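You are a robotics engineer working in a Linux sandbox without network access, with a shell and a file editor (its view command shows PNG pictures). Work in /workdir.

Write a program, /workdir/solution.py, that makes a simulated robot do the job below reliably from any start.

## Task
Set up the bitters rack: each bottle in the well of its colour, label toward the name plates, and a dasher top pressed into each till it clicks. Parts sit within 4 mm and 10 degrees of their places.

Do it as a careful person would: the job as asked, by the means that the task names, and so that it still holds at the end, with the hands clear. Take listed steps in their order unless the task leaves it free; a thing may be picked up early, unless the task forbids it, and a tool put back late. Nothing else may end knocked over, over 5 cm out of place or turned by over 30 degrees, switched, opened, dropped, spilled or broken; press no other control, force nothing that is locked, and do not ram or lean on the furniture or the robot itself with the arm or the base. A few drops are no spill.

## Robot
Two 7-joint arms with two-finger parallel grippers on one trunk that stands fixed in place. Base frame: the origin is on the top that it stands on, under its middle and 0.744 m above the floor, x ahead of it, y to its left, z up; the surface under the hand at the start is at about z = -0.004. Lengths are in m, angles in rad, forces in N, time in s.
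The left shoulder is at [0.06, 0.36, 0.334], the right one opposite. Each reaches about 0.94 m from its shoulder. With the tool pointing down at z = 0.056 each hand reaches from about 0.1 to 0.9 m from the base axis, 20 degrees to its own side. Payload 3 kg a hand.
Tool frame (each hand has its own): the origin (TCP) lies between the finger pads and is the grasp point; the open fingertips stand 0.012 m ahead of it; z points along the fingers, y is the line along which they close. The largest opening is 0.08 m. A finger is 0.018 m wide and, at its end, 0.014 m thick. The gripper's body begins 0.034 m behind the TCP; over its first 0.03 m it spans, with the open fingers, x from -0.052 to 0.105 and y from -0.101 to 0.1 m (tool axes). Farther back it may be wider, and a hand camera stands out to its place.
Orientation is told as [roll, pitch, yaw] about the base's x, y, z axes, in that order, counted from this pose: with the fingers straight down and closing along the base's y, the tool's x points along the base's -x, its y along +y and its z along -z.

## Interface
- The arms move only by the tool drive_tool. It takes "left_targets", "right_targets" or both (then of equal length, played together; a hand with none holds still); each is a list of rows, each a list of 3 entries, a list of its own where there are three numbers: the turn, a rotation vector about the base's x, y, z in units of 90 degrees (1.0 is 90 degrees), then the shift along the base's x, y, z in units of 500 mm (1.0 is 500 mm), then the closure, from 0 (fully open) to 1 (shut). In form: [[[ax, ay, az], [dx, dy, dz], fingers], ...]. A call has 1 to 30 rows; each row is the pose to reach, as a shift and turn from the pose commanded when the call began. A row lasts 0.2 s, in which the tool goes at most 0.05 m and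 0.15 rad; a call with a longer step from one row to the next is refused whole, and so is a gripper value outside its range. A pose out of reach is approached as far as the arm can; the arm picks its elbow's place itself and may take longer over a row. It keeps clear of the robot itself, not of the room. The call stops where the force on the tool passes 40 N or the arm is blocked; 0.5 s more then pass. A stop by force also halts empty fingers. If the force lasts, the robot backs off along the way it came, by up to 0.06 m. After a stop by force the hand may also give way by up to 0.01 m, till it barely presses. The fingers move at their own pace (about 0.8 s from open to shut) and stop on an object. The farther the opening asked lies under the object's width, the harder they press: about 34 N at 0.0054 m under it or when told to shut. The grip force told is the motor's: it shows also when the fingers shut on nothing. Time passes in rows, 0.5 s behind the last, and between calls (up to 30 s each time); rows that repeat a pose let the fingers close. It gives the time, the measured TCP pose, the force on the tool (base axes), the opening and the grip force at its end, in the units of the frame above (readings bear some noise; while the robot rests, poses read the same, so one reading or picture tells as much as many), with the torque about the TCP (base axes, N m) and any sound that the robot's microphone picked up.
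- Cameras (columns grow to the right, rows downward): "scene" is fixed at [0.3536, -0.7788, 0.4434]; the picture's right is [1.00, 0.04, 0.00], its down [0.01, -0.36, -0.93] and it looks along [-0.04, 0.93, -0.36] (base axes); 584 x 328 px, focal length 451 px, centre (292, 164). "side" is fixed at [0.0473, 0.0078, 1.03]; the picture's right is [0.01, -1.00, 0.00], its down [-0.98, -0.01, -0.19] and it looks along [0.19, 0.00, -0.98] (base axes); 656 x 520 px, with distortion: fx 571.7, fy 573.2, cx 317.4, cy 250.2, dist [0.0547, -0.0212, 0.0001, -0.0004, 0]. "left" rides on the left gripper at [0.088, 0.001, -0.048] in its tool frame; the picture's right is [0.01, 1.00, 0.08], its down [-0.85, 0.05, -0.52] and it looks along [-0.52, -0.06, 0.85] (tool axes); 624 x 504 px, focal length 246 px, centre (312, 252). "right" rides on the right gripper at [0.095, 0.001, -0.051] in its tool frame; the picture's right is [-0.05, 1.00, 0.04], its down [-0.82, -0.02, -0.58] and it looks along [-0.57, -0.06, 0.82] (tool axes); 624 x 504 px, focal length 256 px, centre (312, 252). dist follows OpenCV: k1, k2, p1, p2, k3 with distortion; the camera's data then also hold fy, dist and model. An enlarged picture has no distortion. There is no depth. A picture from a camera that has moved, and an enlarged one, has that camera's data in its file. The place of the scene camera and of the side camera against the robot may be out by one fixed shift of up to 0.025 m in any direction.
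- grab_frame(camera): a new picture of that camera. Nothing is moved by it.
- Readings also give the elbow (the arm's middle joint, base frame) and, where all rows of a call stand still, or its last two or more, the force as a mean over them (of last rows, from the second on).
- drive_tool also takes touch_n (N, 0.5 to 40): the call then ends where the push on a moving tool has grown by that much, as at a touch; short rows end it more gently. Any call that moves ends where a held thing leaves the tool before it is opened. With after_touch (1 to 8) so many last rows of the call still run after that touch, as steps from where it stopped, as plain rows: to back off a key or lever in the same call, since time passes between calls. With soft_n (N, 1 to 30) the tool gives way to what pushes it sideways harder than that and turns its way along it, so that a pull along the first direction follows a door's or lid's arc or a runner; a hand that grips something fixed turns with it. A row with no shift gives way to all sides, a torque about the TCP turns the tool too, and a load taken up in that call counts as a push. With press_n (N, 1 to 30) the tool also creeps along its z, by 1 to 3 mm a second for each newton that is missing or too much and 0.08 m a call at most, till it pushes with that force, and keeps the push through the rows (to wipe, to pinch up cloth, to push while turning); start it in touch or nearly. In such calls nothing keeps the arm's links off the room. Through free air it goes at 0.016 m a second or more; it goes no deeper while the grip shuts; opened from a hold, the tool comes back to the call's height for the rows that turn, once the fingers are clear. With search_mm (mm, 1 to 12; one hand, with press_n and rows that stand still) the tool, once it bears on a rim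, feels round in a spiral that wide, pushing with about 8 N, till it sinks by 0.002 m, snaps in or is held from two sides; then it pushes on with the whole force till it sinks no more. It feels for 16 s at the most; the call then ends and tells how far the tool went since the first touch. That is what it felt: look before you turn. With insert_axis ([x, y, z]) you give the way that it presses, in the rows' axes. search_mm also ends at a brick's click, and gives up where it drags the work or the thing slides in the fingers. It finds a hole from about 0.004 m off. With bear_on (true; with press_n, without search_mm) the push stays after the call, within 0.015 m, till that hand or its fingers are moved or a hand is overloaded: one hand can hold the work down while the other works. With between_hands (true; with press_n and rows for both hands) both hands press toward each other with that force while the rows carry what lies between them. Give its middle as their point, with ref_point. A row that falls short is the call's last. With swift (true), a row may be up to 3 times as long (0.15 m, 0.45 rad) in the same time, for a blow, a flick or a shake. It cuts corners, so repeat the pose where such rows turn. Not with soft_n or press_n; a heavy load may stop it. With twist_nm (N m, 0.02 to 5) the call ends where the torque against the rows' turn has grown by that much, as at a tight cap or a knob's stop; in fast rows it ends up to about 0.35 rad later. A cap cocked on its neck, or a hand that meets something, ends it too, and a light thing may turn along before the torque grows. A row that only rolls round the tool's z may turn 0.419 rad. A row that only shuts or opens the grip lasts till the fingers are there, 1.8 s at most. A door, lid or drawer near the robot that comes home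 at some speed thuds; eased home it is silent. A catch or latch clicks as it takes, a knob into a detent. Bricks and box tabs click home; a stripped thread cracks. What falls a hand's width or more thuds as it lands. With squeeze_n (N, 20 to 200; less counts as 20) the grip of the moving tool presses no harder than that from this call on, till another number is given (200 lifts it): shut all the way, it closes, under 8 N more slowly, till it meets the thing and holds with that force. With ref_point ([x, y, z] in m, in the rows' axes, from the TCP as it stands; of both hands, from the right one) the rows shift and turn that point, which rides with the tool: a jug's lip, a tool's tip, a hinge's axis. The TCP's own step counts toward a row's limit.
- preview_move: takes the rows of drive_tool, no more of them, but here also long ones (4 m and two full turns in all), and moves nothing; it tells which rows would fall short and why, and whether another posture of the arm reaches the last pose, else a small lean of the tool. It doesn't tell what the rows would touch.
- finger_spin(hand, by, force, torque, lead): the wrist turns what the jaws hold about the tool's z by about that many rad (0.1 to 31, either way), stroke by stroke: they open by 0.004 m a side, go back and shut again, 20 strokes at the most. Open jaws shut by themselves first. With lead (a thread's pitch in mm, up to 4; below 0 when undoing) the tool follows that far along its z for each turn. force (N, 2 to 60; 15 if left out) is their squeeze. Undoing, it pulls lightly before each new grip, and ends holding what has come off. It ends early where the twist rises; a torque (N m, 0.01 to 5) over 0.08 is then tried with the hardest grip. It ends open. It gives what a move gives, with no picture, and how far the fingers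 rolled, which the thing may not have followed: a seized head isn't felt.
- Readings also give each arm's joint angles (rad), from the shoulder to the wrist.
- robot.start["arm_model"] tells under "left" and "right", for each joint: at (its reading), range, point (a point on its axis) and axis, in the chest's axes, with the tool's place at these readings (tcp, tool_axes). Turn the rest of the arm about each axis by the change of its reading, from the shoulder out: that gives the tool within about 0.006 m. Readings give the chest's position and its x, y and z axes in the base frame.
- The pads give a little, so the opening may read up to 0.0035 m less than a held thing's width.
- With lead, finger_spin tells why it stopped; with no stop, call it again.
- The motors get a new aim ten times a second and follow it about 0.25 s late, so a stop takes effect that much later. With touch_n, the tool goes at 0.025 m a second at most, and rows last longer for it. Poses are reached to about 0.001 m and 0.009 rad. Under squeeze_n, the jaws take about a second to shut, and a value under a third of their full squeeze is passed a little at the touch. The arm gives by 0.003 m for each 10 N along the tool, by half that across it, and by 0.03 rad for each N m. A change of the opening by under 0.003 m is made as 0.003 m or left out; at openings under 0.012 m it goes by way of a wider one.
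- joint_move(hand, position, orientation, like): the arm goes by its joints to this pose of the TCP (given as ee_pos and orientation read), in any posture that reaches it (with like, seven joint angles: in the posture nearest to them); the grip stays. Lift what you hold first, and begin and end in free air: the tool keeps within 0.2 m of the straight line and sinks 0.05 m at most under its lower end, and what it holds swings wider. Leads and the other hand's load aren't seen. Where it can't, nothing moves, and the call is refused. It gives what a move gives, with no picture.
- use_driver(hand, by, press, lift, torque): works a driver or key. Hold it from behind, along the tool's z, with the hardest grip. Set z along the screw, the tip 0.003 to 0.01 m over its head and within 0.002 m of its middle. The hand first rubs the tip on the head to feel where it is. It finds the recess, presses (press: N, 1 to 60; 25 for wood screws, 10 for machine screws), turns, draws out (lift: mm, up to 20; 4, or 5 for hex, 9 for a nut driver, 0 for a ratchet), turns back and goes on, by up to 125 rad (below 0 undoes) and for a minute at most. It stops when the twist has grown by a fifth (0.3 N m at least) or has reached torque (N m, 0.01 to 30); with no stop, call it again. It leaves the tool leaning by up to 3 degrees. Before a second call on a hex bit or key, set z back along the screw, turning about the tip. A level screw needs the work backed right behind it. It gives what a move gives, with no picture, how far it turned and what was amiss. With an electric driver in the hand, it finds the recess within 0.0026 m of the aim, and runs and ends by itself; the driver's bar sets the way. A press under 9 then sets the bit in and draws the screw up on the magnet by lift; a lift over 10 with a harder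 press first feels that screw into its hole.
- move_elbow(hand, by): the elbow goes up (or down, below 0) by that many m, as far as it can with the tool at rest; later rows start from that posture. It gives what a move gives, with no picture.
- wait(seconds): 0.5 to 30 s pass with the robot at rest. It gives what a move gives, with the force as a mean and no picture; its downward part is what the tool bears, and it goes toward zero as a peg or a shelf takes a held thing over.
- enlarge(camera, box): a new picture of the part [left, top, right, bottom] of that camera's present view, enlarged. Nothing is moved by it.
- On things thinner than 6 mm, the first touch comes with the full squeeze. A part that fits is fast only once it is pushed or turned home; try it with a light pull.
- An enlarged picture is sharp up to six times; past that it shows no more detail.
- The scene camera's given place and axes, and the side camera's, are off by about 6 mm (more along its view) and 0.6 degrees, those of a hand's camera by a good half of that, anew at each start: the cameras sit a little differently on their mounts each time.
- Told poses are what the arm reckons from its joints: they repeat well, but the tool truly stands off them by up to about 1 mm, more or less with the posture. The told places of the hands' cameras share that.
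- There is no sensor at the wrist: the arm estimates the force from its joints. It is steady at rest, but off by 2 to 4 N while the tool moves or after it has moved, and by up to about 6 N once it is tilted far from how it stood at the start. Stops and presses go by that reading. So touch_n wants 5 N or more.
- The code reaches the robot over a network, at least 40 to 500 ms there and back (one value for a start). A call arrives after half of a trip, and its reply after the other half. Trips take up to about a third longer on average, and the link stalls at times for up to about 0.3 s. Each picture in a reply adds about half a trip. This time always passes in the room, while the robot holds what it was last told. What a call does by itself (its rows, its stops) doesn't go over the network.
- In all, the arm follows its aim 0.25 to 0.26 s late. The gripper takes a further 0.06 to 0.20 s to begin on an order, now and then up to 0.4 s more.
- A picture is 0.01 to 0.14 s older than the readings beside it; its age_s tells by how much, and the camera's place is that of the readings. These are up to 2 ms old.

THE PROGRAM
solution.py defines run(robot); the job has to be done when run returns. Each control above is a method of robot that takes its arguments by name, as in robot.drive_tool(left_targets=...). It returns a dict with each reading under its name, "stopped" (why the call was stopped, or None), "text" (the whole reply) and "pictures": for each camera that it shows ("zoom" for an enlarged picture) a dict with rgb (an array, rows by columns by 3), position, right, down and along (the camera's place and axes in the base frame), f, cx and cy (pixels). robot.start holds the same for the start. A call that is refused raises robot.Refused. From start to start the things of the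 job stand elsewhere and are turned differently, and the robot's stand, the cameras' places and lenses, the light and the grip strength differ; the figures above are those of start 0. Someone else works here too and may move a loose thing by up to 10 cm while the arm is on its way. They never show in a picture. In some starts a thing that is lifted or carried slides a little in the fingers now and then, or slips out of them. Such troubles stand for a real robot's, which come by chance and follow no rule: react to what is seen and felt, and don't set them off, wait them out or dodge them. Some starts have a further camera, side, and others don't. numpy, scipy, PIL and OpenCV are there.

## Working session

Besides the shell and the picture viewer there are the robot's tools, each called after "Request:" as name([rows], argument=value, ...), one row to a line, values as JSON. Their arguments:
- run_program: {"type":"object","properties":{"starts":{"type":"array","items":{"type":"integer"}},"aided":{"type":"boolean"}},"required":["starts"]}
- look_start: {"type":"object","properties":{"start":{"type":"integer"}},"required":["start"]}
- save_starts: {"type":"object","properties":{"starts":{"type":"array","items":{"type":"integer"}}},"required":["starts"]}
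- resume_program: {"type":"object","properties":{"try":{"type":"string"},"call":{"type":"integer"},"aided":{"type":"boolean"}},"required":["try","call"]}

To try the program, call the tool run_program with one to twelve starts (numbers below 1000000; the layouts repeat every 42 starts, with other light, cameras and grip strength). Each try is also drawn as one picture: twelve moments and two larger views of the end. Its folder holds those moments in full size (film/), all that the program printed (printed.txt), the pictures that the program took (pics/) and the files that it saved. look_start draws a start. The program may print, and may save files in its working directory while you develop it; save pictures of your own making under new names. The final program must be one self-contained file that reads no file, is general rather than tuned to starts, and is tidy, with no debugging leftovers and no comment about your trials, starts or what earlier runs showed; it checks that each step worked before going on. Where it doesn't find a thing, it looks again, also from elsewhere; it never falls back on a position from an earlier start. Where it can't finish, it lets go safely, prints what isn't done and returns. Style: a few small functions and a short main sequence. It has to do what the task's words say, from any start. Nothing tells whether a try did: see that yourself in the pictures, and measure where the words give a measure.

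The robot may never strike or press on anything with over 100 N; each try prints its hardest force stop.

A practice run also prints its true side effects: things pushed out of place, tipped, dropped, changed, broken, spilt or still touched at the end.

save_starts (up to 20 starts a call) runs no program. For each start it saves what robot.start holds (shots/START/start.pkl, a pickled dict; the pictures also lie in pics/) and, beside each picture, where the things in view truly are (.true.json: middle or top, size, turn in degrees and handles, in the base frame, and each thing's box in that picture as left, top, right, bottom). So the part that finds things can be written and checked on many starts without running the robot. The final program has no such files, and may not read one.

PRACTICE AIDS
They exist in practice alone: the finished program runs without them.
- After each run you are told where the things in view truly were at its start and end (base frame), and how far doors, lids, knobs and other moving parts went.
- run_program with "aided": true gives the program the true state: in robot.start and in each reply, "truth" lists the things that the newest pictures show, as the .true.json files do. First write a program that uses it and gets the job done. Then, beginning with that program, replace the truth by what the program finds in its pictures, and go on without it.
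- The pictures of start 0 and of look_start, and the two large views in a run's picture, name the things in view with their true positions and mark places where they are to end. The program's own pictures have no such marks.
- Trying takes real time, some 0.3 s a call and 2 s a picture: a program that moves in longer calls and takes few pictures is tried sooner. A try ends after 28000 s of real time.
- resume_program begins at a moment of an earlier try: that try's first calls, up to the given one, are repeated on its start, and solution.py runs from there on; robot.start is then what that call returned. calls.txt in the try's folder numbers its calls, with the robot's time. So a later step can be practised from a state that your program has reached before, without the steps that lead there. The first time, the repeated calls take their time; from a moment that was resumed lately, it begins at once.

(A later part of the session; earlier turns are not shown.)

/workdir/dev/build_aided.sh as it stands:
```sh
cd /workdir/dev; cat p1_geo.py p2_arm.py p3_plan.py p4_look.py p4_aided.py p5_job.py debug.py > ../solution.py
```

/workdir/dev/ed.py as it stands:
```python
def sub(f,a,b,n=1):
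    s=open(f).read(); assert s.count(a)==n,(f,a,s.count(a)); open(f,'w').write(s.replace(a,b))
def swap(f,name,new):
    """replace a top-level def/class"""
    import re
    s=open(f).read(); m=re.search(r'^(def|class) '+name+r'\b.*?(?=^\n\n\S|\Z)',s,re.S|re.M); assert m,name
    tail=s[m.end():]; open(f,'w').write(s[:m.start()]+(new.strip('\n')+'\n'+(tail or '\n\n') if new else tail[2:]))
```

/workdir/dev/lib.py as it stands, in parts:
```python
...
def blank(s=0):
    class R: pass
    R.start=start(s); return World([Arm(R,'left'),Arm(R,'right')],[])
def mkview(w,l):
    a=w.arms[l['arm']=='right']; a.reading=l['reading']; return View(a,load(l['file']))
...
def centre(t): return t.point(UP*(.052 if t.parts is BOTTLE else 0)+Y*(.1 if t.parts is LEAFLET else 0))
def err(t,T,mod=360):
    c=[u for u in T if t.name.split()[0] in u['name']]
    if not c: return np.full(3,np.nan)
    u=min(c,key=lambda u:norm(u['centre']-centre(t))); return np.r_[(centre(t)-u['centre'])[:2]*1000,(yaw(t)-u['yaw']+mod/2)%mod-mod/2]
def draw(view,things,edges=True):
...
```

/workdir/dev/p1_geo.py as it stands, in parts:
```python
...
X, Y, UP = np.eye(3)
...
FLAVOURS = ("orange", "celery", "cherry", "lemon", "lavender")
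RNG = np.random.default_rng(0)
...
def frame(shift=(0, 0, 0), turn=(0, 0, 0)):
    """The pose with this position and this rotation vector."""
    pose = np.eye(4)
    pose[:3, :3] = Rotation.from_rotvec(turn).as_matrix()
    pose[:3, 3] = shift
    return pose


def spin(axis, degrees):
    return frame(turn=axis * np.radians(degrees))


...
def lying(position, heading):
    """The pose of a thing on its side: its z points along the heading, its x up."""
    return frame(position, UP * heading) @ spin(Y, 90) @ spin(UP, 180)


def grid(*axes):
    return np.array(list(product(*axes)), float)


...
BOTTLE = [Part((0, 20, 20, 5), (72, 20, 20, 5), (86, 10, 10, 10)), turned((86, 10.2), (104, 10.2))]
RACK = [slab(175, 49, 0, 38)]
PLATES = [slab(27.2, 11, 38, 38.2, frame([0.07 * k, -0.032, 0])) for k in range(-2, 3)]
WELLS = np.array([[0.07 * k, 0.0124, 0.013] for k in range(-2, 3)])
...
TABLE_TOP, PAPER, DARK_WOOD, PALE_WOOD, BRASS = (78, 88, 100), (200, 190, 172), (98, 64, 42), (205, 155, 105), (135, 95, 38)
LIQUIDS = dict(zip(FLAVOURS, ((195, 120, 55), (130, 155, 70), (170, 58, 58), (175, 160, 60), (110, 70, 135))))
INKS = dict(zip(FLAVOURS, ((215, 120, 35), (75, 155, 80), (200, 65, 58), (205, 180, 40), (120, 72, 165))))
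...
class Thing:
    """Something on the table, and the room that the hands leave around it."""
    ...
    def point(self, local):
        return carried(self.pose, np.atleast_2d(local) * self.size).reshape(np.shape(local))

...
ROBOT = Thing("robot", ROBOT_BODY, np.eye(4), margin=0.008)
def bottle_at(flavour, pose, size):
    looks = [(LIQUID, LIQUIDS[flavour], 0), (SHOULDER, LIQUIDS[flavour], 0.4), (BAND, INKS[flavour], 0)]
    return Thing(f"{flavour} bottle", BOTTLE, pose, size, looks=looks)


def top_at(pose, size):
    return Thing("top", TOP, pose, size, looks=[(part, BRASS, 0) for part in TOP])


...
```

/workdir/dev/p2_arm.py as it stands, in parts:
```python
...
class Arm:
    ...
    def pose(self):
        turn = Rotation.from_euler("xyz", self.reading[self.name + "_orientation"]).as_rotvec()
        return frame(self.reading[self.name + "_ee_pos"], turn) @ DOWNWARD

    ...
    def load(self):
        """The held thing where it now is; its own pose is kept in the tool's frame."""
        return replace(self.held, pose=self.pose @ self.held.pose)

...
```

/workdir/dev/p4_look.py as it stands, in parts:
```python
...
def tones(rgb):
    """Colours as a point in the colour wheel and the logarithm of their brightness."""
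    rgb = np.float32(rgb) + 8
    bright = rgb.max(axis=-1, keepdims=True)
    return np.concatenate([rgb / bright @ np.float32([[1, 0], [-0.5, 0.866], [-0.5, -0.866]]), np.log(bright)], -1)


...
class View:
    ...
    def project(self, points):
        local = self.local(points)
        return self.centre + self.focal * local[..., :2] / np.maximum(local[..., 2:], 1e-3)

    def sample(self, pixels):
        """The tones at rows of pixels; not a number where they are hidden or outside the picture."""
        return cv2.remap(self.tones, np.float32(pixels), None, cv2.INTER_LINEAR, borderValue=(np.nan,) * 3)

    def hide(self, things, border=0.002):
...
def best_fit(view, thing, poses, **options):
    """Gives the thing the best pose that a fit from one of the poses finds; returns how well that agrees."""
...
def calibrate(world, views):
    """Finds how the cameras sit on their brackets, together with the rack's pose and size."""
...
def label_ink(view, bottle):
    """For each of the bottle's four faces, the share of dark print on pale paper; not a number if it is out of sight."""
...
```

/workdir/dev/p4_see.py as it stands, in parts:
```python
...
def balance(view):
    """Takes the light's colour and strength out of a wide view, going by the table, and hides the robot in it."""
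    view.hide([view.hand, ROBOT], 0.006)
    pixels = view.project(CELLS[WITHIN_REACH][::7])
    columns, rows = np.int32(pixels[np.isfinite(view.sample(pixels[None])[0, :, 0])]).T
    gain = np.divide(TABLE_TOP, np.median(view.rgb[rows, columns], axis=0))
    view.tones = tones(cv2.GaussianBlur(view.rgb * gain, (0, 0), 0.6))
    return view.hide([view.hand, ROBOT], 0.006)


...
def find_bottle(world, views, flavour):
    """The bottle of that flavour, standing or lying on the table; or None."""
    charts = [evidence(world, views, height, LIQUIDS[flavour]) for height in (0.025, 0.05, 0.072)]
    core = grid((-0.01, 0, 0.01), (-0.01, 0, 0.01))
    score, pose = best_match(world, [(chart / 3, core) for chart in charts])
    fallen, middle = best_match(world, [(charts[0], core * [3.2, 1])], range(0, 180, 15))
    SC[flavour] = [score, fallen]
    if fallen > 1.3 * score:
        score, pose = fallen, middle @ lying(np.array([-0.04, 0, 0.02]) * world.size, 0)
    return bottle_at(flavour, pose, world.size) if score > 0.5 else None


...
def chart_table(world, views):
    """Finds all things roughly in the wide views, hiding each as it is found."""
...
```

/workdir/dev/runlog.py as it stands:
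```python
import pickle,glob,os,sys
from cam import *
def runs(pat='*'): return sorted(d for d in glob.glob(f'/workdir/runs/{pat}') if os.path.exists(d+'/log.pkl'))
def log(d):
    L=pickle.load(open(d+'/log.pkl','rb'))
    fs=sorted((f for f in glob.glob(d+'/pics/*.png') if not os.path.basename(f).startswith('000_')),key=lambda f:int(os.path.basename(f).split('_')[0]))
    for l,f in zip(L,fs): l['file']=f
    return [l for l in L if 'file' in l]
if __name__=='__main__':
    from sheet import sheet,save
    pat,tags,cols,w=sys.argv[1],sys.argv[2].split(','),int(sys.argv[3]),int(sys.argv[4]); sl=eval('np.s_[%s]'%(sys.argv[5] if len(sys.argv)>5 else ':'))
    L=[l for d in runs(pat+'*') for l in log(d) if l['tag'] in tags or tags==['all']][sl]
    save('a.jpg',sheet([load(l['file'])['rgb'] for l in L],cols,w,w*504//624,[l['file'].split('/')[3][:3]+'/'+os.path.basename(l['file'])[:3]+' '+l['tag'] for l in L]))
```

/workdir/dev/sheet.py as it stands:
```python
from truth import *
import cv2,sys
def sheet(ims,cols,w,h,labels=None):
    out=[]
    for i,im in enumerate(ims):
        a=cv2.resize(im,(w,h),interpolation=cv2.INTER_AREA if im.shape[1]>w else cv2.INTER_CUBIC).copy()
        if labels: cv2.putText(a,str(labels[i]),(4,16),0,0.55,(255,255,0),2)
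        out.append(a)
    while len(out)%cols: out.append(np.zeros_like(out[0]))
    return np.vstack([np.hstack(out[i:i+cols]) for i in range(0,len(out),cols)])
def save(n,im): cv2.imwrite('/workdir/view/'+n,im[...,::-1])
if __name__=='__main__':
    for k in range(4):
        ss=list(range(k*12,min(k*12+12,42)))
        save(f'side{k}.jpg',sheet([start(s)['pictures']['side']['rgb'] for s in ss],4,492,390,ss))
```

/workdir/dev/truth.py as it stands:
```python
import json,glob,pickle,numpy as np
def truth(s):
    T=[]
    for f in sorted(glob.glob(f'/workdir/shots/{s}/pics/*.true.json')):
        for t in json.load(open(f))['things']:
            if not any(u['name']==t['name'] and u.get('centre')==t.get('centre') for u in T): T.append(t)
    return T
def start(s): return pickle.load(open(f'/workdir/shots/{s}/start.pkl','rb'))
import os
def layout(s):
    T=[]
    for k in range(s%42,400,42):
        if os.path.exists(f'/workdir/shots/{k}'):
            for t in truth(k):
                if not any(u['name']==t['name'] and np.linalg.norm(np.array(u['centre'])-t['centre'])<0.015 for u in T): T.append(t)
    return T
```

View /workdir/view/a.jpg

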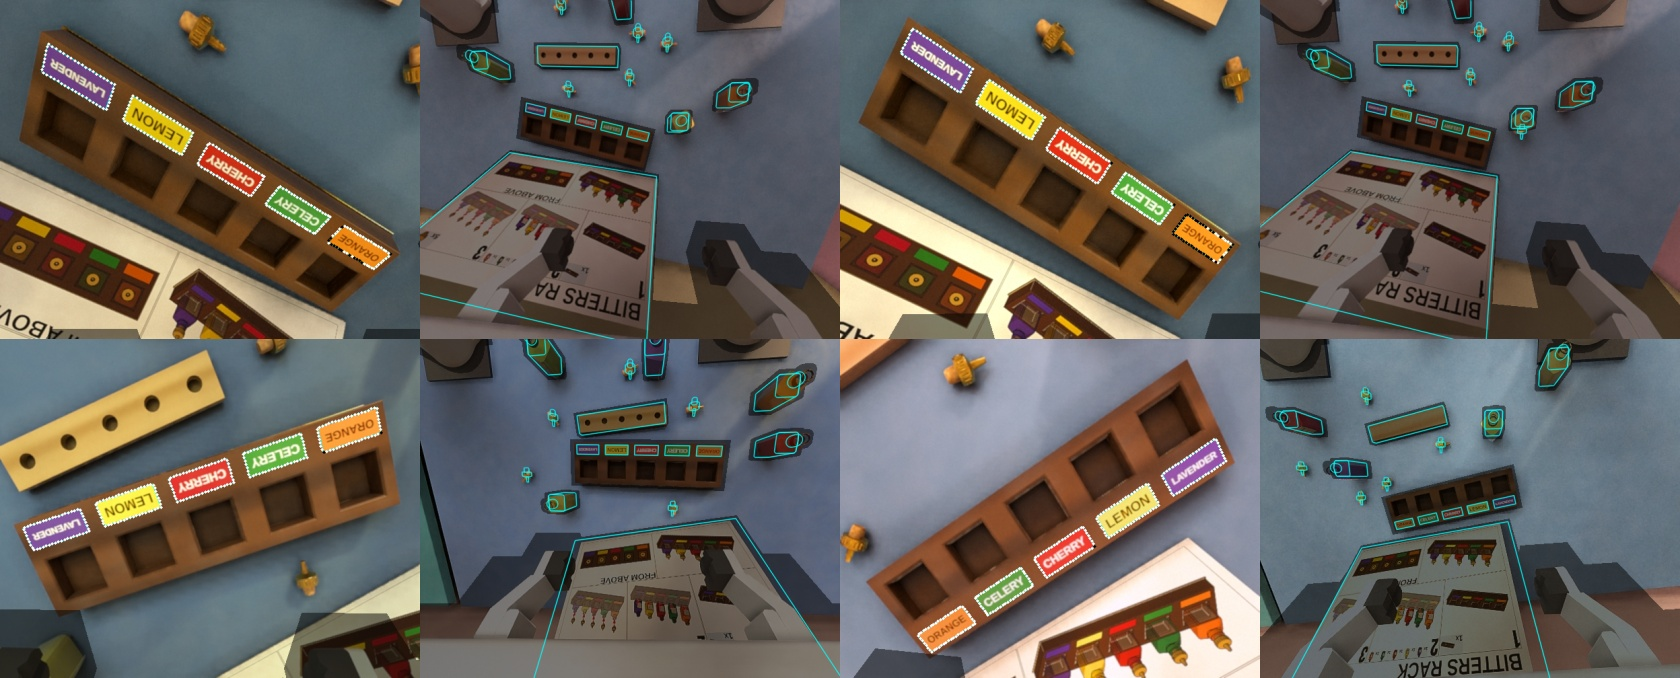

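```bash
cd /workdir/dev; python3 - <<'E'
from ed import *
sub('p4_see.py','view.hide([view.hand, ROBOT], 0.006)','view.hide([view.hand, ROBOT])',2)
sub('p1_geo.py','0.07 * k','0.0695 * k',2)
E
cat >> lib.py <<'E'
import pickle
def calibrated(r,fresh=False):
    L=log(r); w=blank(); f=r+'/cal.pkl'
    if os.path.exists(f) and not fresh:
        P,s,E=pickle.load(open(f,'rb')); w.rack=Thing('rack',RACK,P,s,looks=[(p,INKS[k],.3) for p,k in zip(PLATES,FLAVOURS)])
        for a,e in zip(w.arms,E): a.mount_error=e
        return w,L
    V=[mkview(w,l) for l in [l for l in L if l['tag']=='survey'][:6]]; chart_table(w,V); C=[mkview(w,l) for l in L if l['tag']=='calib']
    for v in V: balance(v)
    for v in V+C: v.hide([v.hand]).hide(w.bottles.values(),.008)
    calibrate(w,V+C); pickle.dump((w.rack.pose,w.size,[a.mount_error for a in w.arms]),open(f,'wb')); return w,L
def from_t(t,s):
    c=np.array(t['centre']); y=np.radians(t['yaw'])
    if t['name']=='dasher top': return top_at(lying(c,y) if t['tilt']>60 else frame(c),s)
    return bottle_at(t['name'].split()[0],frame(c-UP*.052*s,UP*y),s)
def picture(v,P): return cv2.remap(v.rgb,np.float32(v.project(P)),None,cv2.INTER_LINEAR)
E
cat > t1.py <<'E'
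from lib import *
acc=[];col={}
for r in runs('0*'):
    w,L=calibrated(r,True)
    P=grid(np.arange(.055,-.055,-.00025),np.arange(-.185,.185,.00025),[.038])[:,[1,0,2]].reshape(440,-1,3)
    for l in L:
        if l['tag']=='calib':
            v=mkview(w,l); acc.append(picture(v,w.rack.point(P.reshape(-1,3)).reshape(P.shape)))
    for l in [l for l in L if l['tag']=='survey'][:6]:
        v=balance(mkview(w,l))
        for t in l['truth']:
            if 'bottle' in t['name']:
                b=from_t(t,w.size)
                for k,z in(('lo',.02),('mid',.045),('hi',.072)): col.setdefault(b.name[:6]+k,[]).extend(v.sample(v.project(b.point(grid([-.012,.012],[-.012,.012],[z])))[None])[0])
for k,c in col.items(): print(k,np.nanpercentile(c,[20,50,80],axis=0).T.round(2).tolist() if 0 else np.nanpercentile(c,[20,50,80],axis=0).T.ravel(),tones([v for f,v in LIQUIDS.items() if f[:4]==k[:4]][0]))
im=np.clip(np.mean(acc,0)*1.8,0,255).astype(np.uint8)
for W in WELLS:
    c=np.array([(W[0]+.185)/.00025,(.055-W[1])/.00025])
    for sx in(-1,1):
        for sy in(-1,1): cv2.drawMarker(im,tuple(np.int32(c+np.array([sx,sy])*92).tolist()),(0,255,255),0,12,1)
save('a.jpg',im)
E
OMP_NUM_THREADS=1 python3 t1.py
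```

```text
orangelo [0.36 0.48 0.54 0.13 0.24 0.28 4.79 4.88 5.17] [0.53 0.28 5.31]
orangemid [0.47 0.53 0.6  0.21 0.27 0.32 4.93 5.1  5.3 ] [0.53 0.28 5.31]
orangehi [0.45 0.56 0.6  0.22 0.3  0.35 5.13 5.3  5.37] [0.53 0.28 5.31]
celerylo [0.1  0.17 0.23 0.21 0.32 0.42 4.54 4.73 4.96] [0.11 0.45 5.09]
celerymid [0.15 0.2  0.24 0.32 0.4  0.48 4.69 4.91 5.09] [0.11 0.45 5.09]
celeryhi [0.14 0.22 0.25 0.34 0.47 0.51 4.84 5.05 5.15] [0.11 0.45 5.09]
cherrylo [ 0.36  0.51  0.58 -0.06 -0.01  0.04  4.56  4.7   4.94] [0.63 0.   5.18]
cherrymid [ 0.47  0.57  0.63 -0.04  0.01  0.05  4.66  4.84  5.14] [0.63 0.   5.18]
cherryhi [ 0.55  0.61  0.67 -0.02  0.01  0.05  4.8   5.11  5.21] [0.63 0.   5.18]
lemon lo [0.25 0.31 0.37 0.21 0.29 0.37 4.77 4.95 5.18] [0.36 0.47 5.21]
lemon mid [0.29 0.35 0.39 0.28 0.35 0.41 4.96 5.15 5.34] [0.36 0.47 5.21]
lemon hi [0.32 0.36 0.39 0.33 0.36 0.43 5.08 5.31 5.41] [0.36 0.47 5.21]
lavendlo [ 0.    0.06  0.11 -0.32 -0.27 -0.09  4.41  4.61  4.81] [ 0.05 -0.39  4.96]
lavendmid [ 0.04  0.07  0.12 -0.33 -0.3  -0.23  4.5   4.75  4.97] [ 0.05 -0.39  4.96]
lavendhi [ 0.03  0.07  0.1  -0.35 -0.32 -0.27  4.65  4.83  5.02] [ 0.05 -0.39  4.96]
```

View /workdir/view/a.jpg

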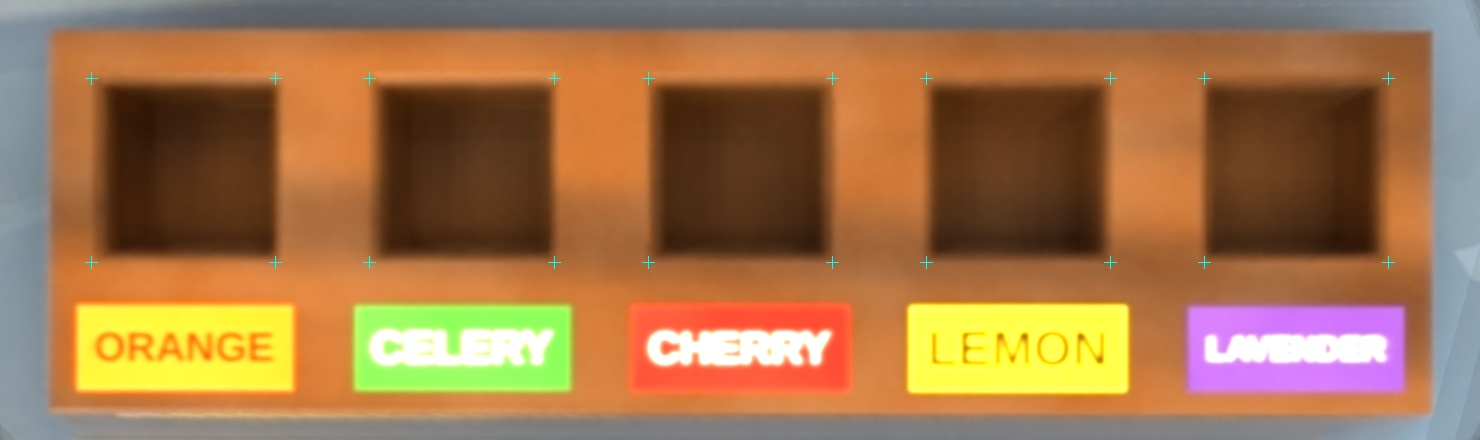

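```bash
cd /workdir/dev; python3 - <<'E'
from ed import *
sub('p1_geo.py','((195, 120, 55), (130, 155, 70), (170, 58, 58), (175, 160, 60), (110, 70, 135))','((195, 118, 52), (140, 152, 68), (160, 58, 56), (192, 166, 78), (106, 72, 124))')
sub('p4_see.py','''height, LIQUIDS[flavour]) for height in (0.025, 0.05, 0.072)]
    core = grid((-0.01, 0, 0.01), (-0.01, 0, 0.01))''','''height, np.multiply(LIQUIDS[flavour], light))
              for height, light in ((0.025, 0.75), (0.05, 0.85), (0.072, 1))]
    core = grid((-0.012, 0, 0.012), (-0.012, 0, 0.012))''')
sub('p4_see.py','[3.2, 1]','[2.8, 1]')
E
cat > e2.py <<'E'
from lib import *
ims=[];lab=[];R={}
def central(v,T,name): 
    c=[t for t in T if name in t['name']]
    return min(c,key=lambda t:norm(v.project(np.array([t['centre']]))[0]-np.array(v.rgb.shape[1::-1])/2)) if c else None
ink=[[],[]]
for r in runs(sys.argv[1]+'*'):
    w,L=calibrated(r)
    for l in L:
        tag=l['tag']
        if tag not in sys.argv[2].split(','): continue
        v=mkview(w,l); u=central(v,l['truth'],'bottle' if 'bottle' in tag else 'dasher top')
        if u is None: continue
        t=from_t(u,w.size); j=frame(np.r_[RNG.normal(0,.003,2),0]); t0=time.time()
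        if tag in('bottle','top'): t.pose[2,3]=w.height+(.011*w.size if tag=='top' else 0)
        if tag=='bottle':
            sc=best_fit(v.hide([v.hand]),t,[j@t.pose@spin(UP,k+10) for k in (0,30,60)])
            k=int(round(-err(t,[u])[2]/90))%4; s=label_ink(v,t); ink[0].append(s[k]); ink[1]+=list(np.delete(s,k))
        elif tag=='top': sc=best_fit(v.hide([v.hand]),t,[j@lying(t.place,np.radians(k)) for k in range(0,360,45)])
        elif tag.startswith('held'):
            t.pose=l['guess']; sc=best_fit(v.hide([v.hand],0) if 'bottle' in tag else v,t,[t.pose],spread=IN_HAND,axes=v.arm.pose)
        else: sc=best_fit(v.hide([v.hand]),t,[j@t.pose])
        e=np.r_[err(t,[u],90 if 'bottle' in tag else 360),(centre(t)[2]-u['centre'][2])*1000,np.degrees(np.arccos(min(1,t.pose[2,2])))-u['tilt'],sc,time.time()-t0]; R.setdefault(tag,[]).append(e)
        bad=max(abs(e[:2]).max()/2,abs(e[2])/3 if t.parts is BOTTLE or tag=='top' else 0,.4/max(np.nan_to_num(sc),.1),abs(e[4])/2)
        ims.append((bad,draw(v,[t]),r[-10:]+os.path.basename(l['file'])[:3]+str(e[:6].round(1)))); ims=sorted(ims,key=lambda k:-k[0])[:8]
for k,e in R.items(): print(k,len(e),'med|e|',np.nanmedian(np.abs(e),0),'p90',np.nanpercentile(np.abs(e),90,0),'mean',np.nanmean(e,0),'minscore',np.sort(np.array(e)[:,5])[:5])
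if ink[0]: print('ink label',np.sort(ink[0])[:8]*100,'blank',-np.sort(-np.array(ink[1]))[:8]*100)
save('a.jpg',sheet([i[1] for i in ims],4,420,339,[i[2][4:] for i in ims]))
E
OMP_NUM_THREADS=1 python3 e2.py 0 bottle,top,re_bottle,re_top,held_bottle,held_top
```

```text
top 53 med|e| [0.62 0.54 0.39 0.53 1.   0.73 0.19] p90 [ 0.99  1.02 83.04  1.08  1.    0.75  0.2 ] mean [-0.35  0.31 -4.41  0.42 -1.    0.73  0.19] minscore [0.24 0.68 0.71 0.71 0.72]
bottle 54 med|e| [1.17 1.67 1.14 0.59 0.   0.62 0.08] p90 [3.37 4.22 3.17 1.28 0.   0.69 0.08] mean [ 0.78  0.05 -0.33  0.23  0.    0.62  0.08] minscore [0.46 0.52 0.52 0.54 0.56]
re_bottle 59 med|e| [1.1  1.22 0.86 0.   0.   0.62 0.02] p90 [2.43 2.88 3.18 0.   0.   0.7  0.03] mean [ 0.2  -0.53  0.01 -0.    0.    0.59  0.02] minscore [0.13 0.35 0.42 0.44 0.44]
held_bottle 31 med|e| [0.78 1.23 0.88 1.59 1.77 0.58 0.02] p90 [3.7  3.83 3.7  5.26 3.79 0.7  0.03] mean [-1.04  4.32  0.78  3.95  2.24  0.58  0.02] minscore [0.33 0.37 0.42 0.49 0.49]
re_top 7 med|e| [0.   0.   0.   0.   1.   0.47 0.02] p90 [0.38 0.66 0.14 0.   1.   0.72 0.03] mean [-0.1  -0.   -0.05  0.   -1.    0.47  0.02] minscore [0.18 0.23 0.26 0.69 0.71]
held_top 2 med|e| [0.83 1.17 0.09 0.78 0.62 0.56 0.02] p90 [1.29 1.34 0.14 0.79 0.9  0.58 0.02] mean [ 0.83 -0.21  0.09 -0.78  0.34  0.56  0.02] minscore [0.55 0.58]
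ink label [2.25 7.56 7.61 7.79 7.93 8.02 8.82 9.05] blank [4.41 3.47 1.95 1.1  0.37 0.18 0.16 0.11]
```

View /workdir/view/a.jpg

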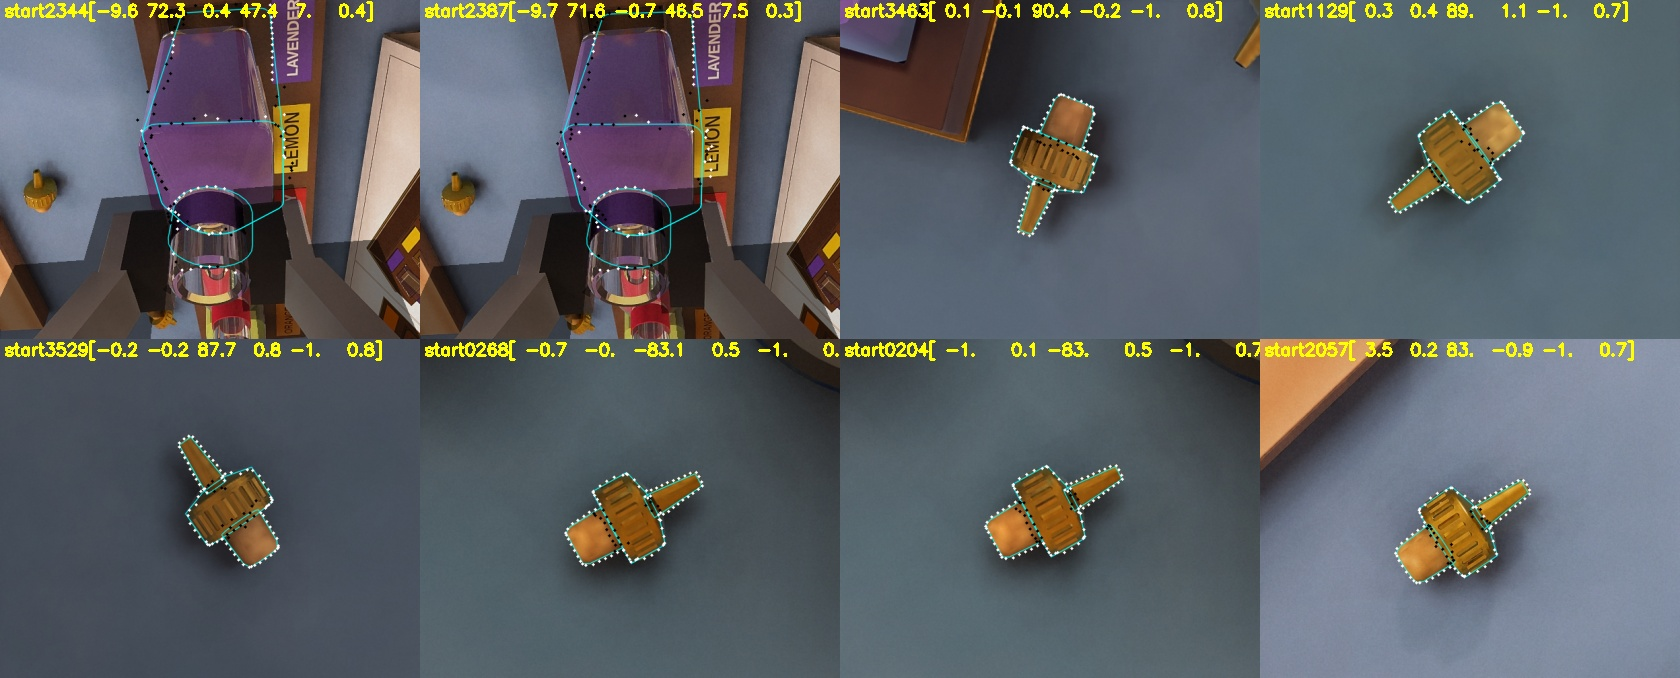

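```bash
cd /workdir/dev; cat > t1.py <<'E'
from lib import *
ims=[]
for r,tags in (('012_start3',[('bottle',0),('bottle',7),('re_bottle',0),('re_bottle',-2)]),('012_start2',[('bottle',1),('held_bottle',0),('held_bottle',4)]),('012_start1',[('re_bottle',1)])):
    w,L=calibrated(runs(r)[0])
    for tag,i in tags:
        l=[l for l in L if l['tag']==tag][i]; v=mkview(w,l)
        u=min([t for t in l['truth'] if 'bottle' in t['name']],key=lambda t:norm(v.project(np.array([t['centre']]))[0]-[312,252]))
        t=from_t(u,w.size); ims.append(draw(v,[t],False))
save('a.jpg',sheet(ims,4,500,404))
print([ (t['name'],t['size'],t['foot_top_z']) for t in layout(1)[:3]],w.size)
E
OMP_NUM_THREADS=1 python3 t1.py
```

```text
[('bitters rack', [0.36, 0.103, 0.04], [-0.006, 0.033]), ('orange bitters bottle', [0.041, 0.041, 0.107], [-0.006, 0.1]), ('celery bitters bottle', [0.041, 0.041, 0.107], [-0.006, 0.1])] 1.0266678960421456
```

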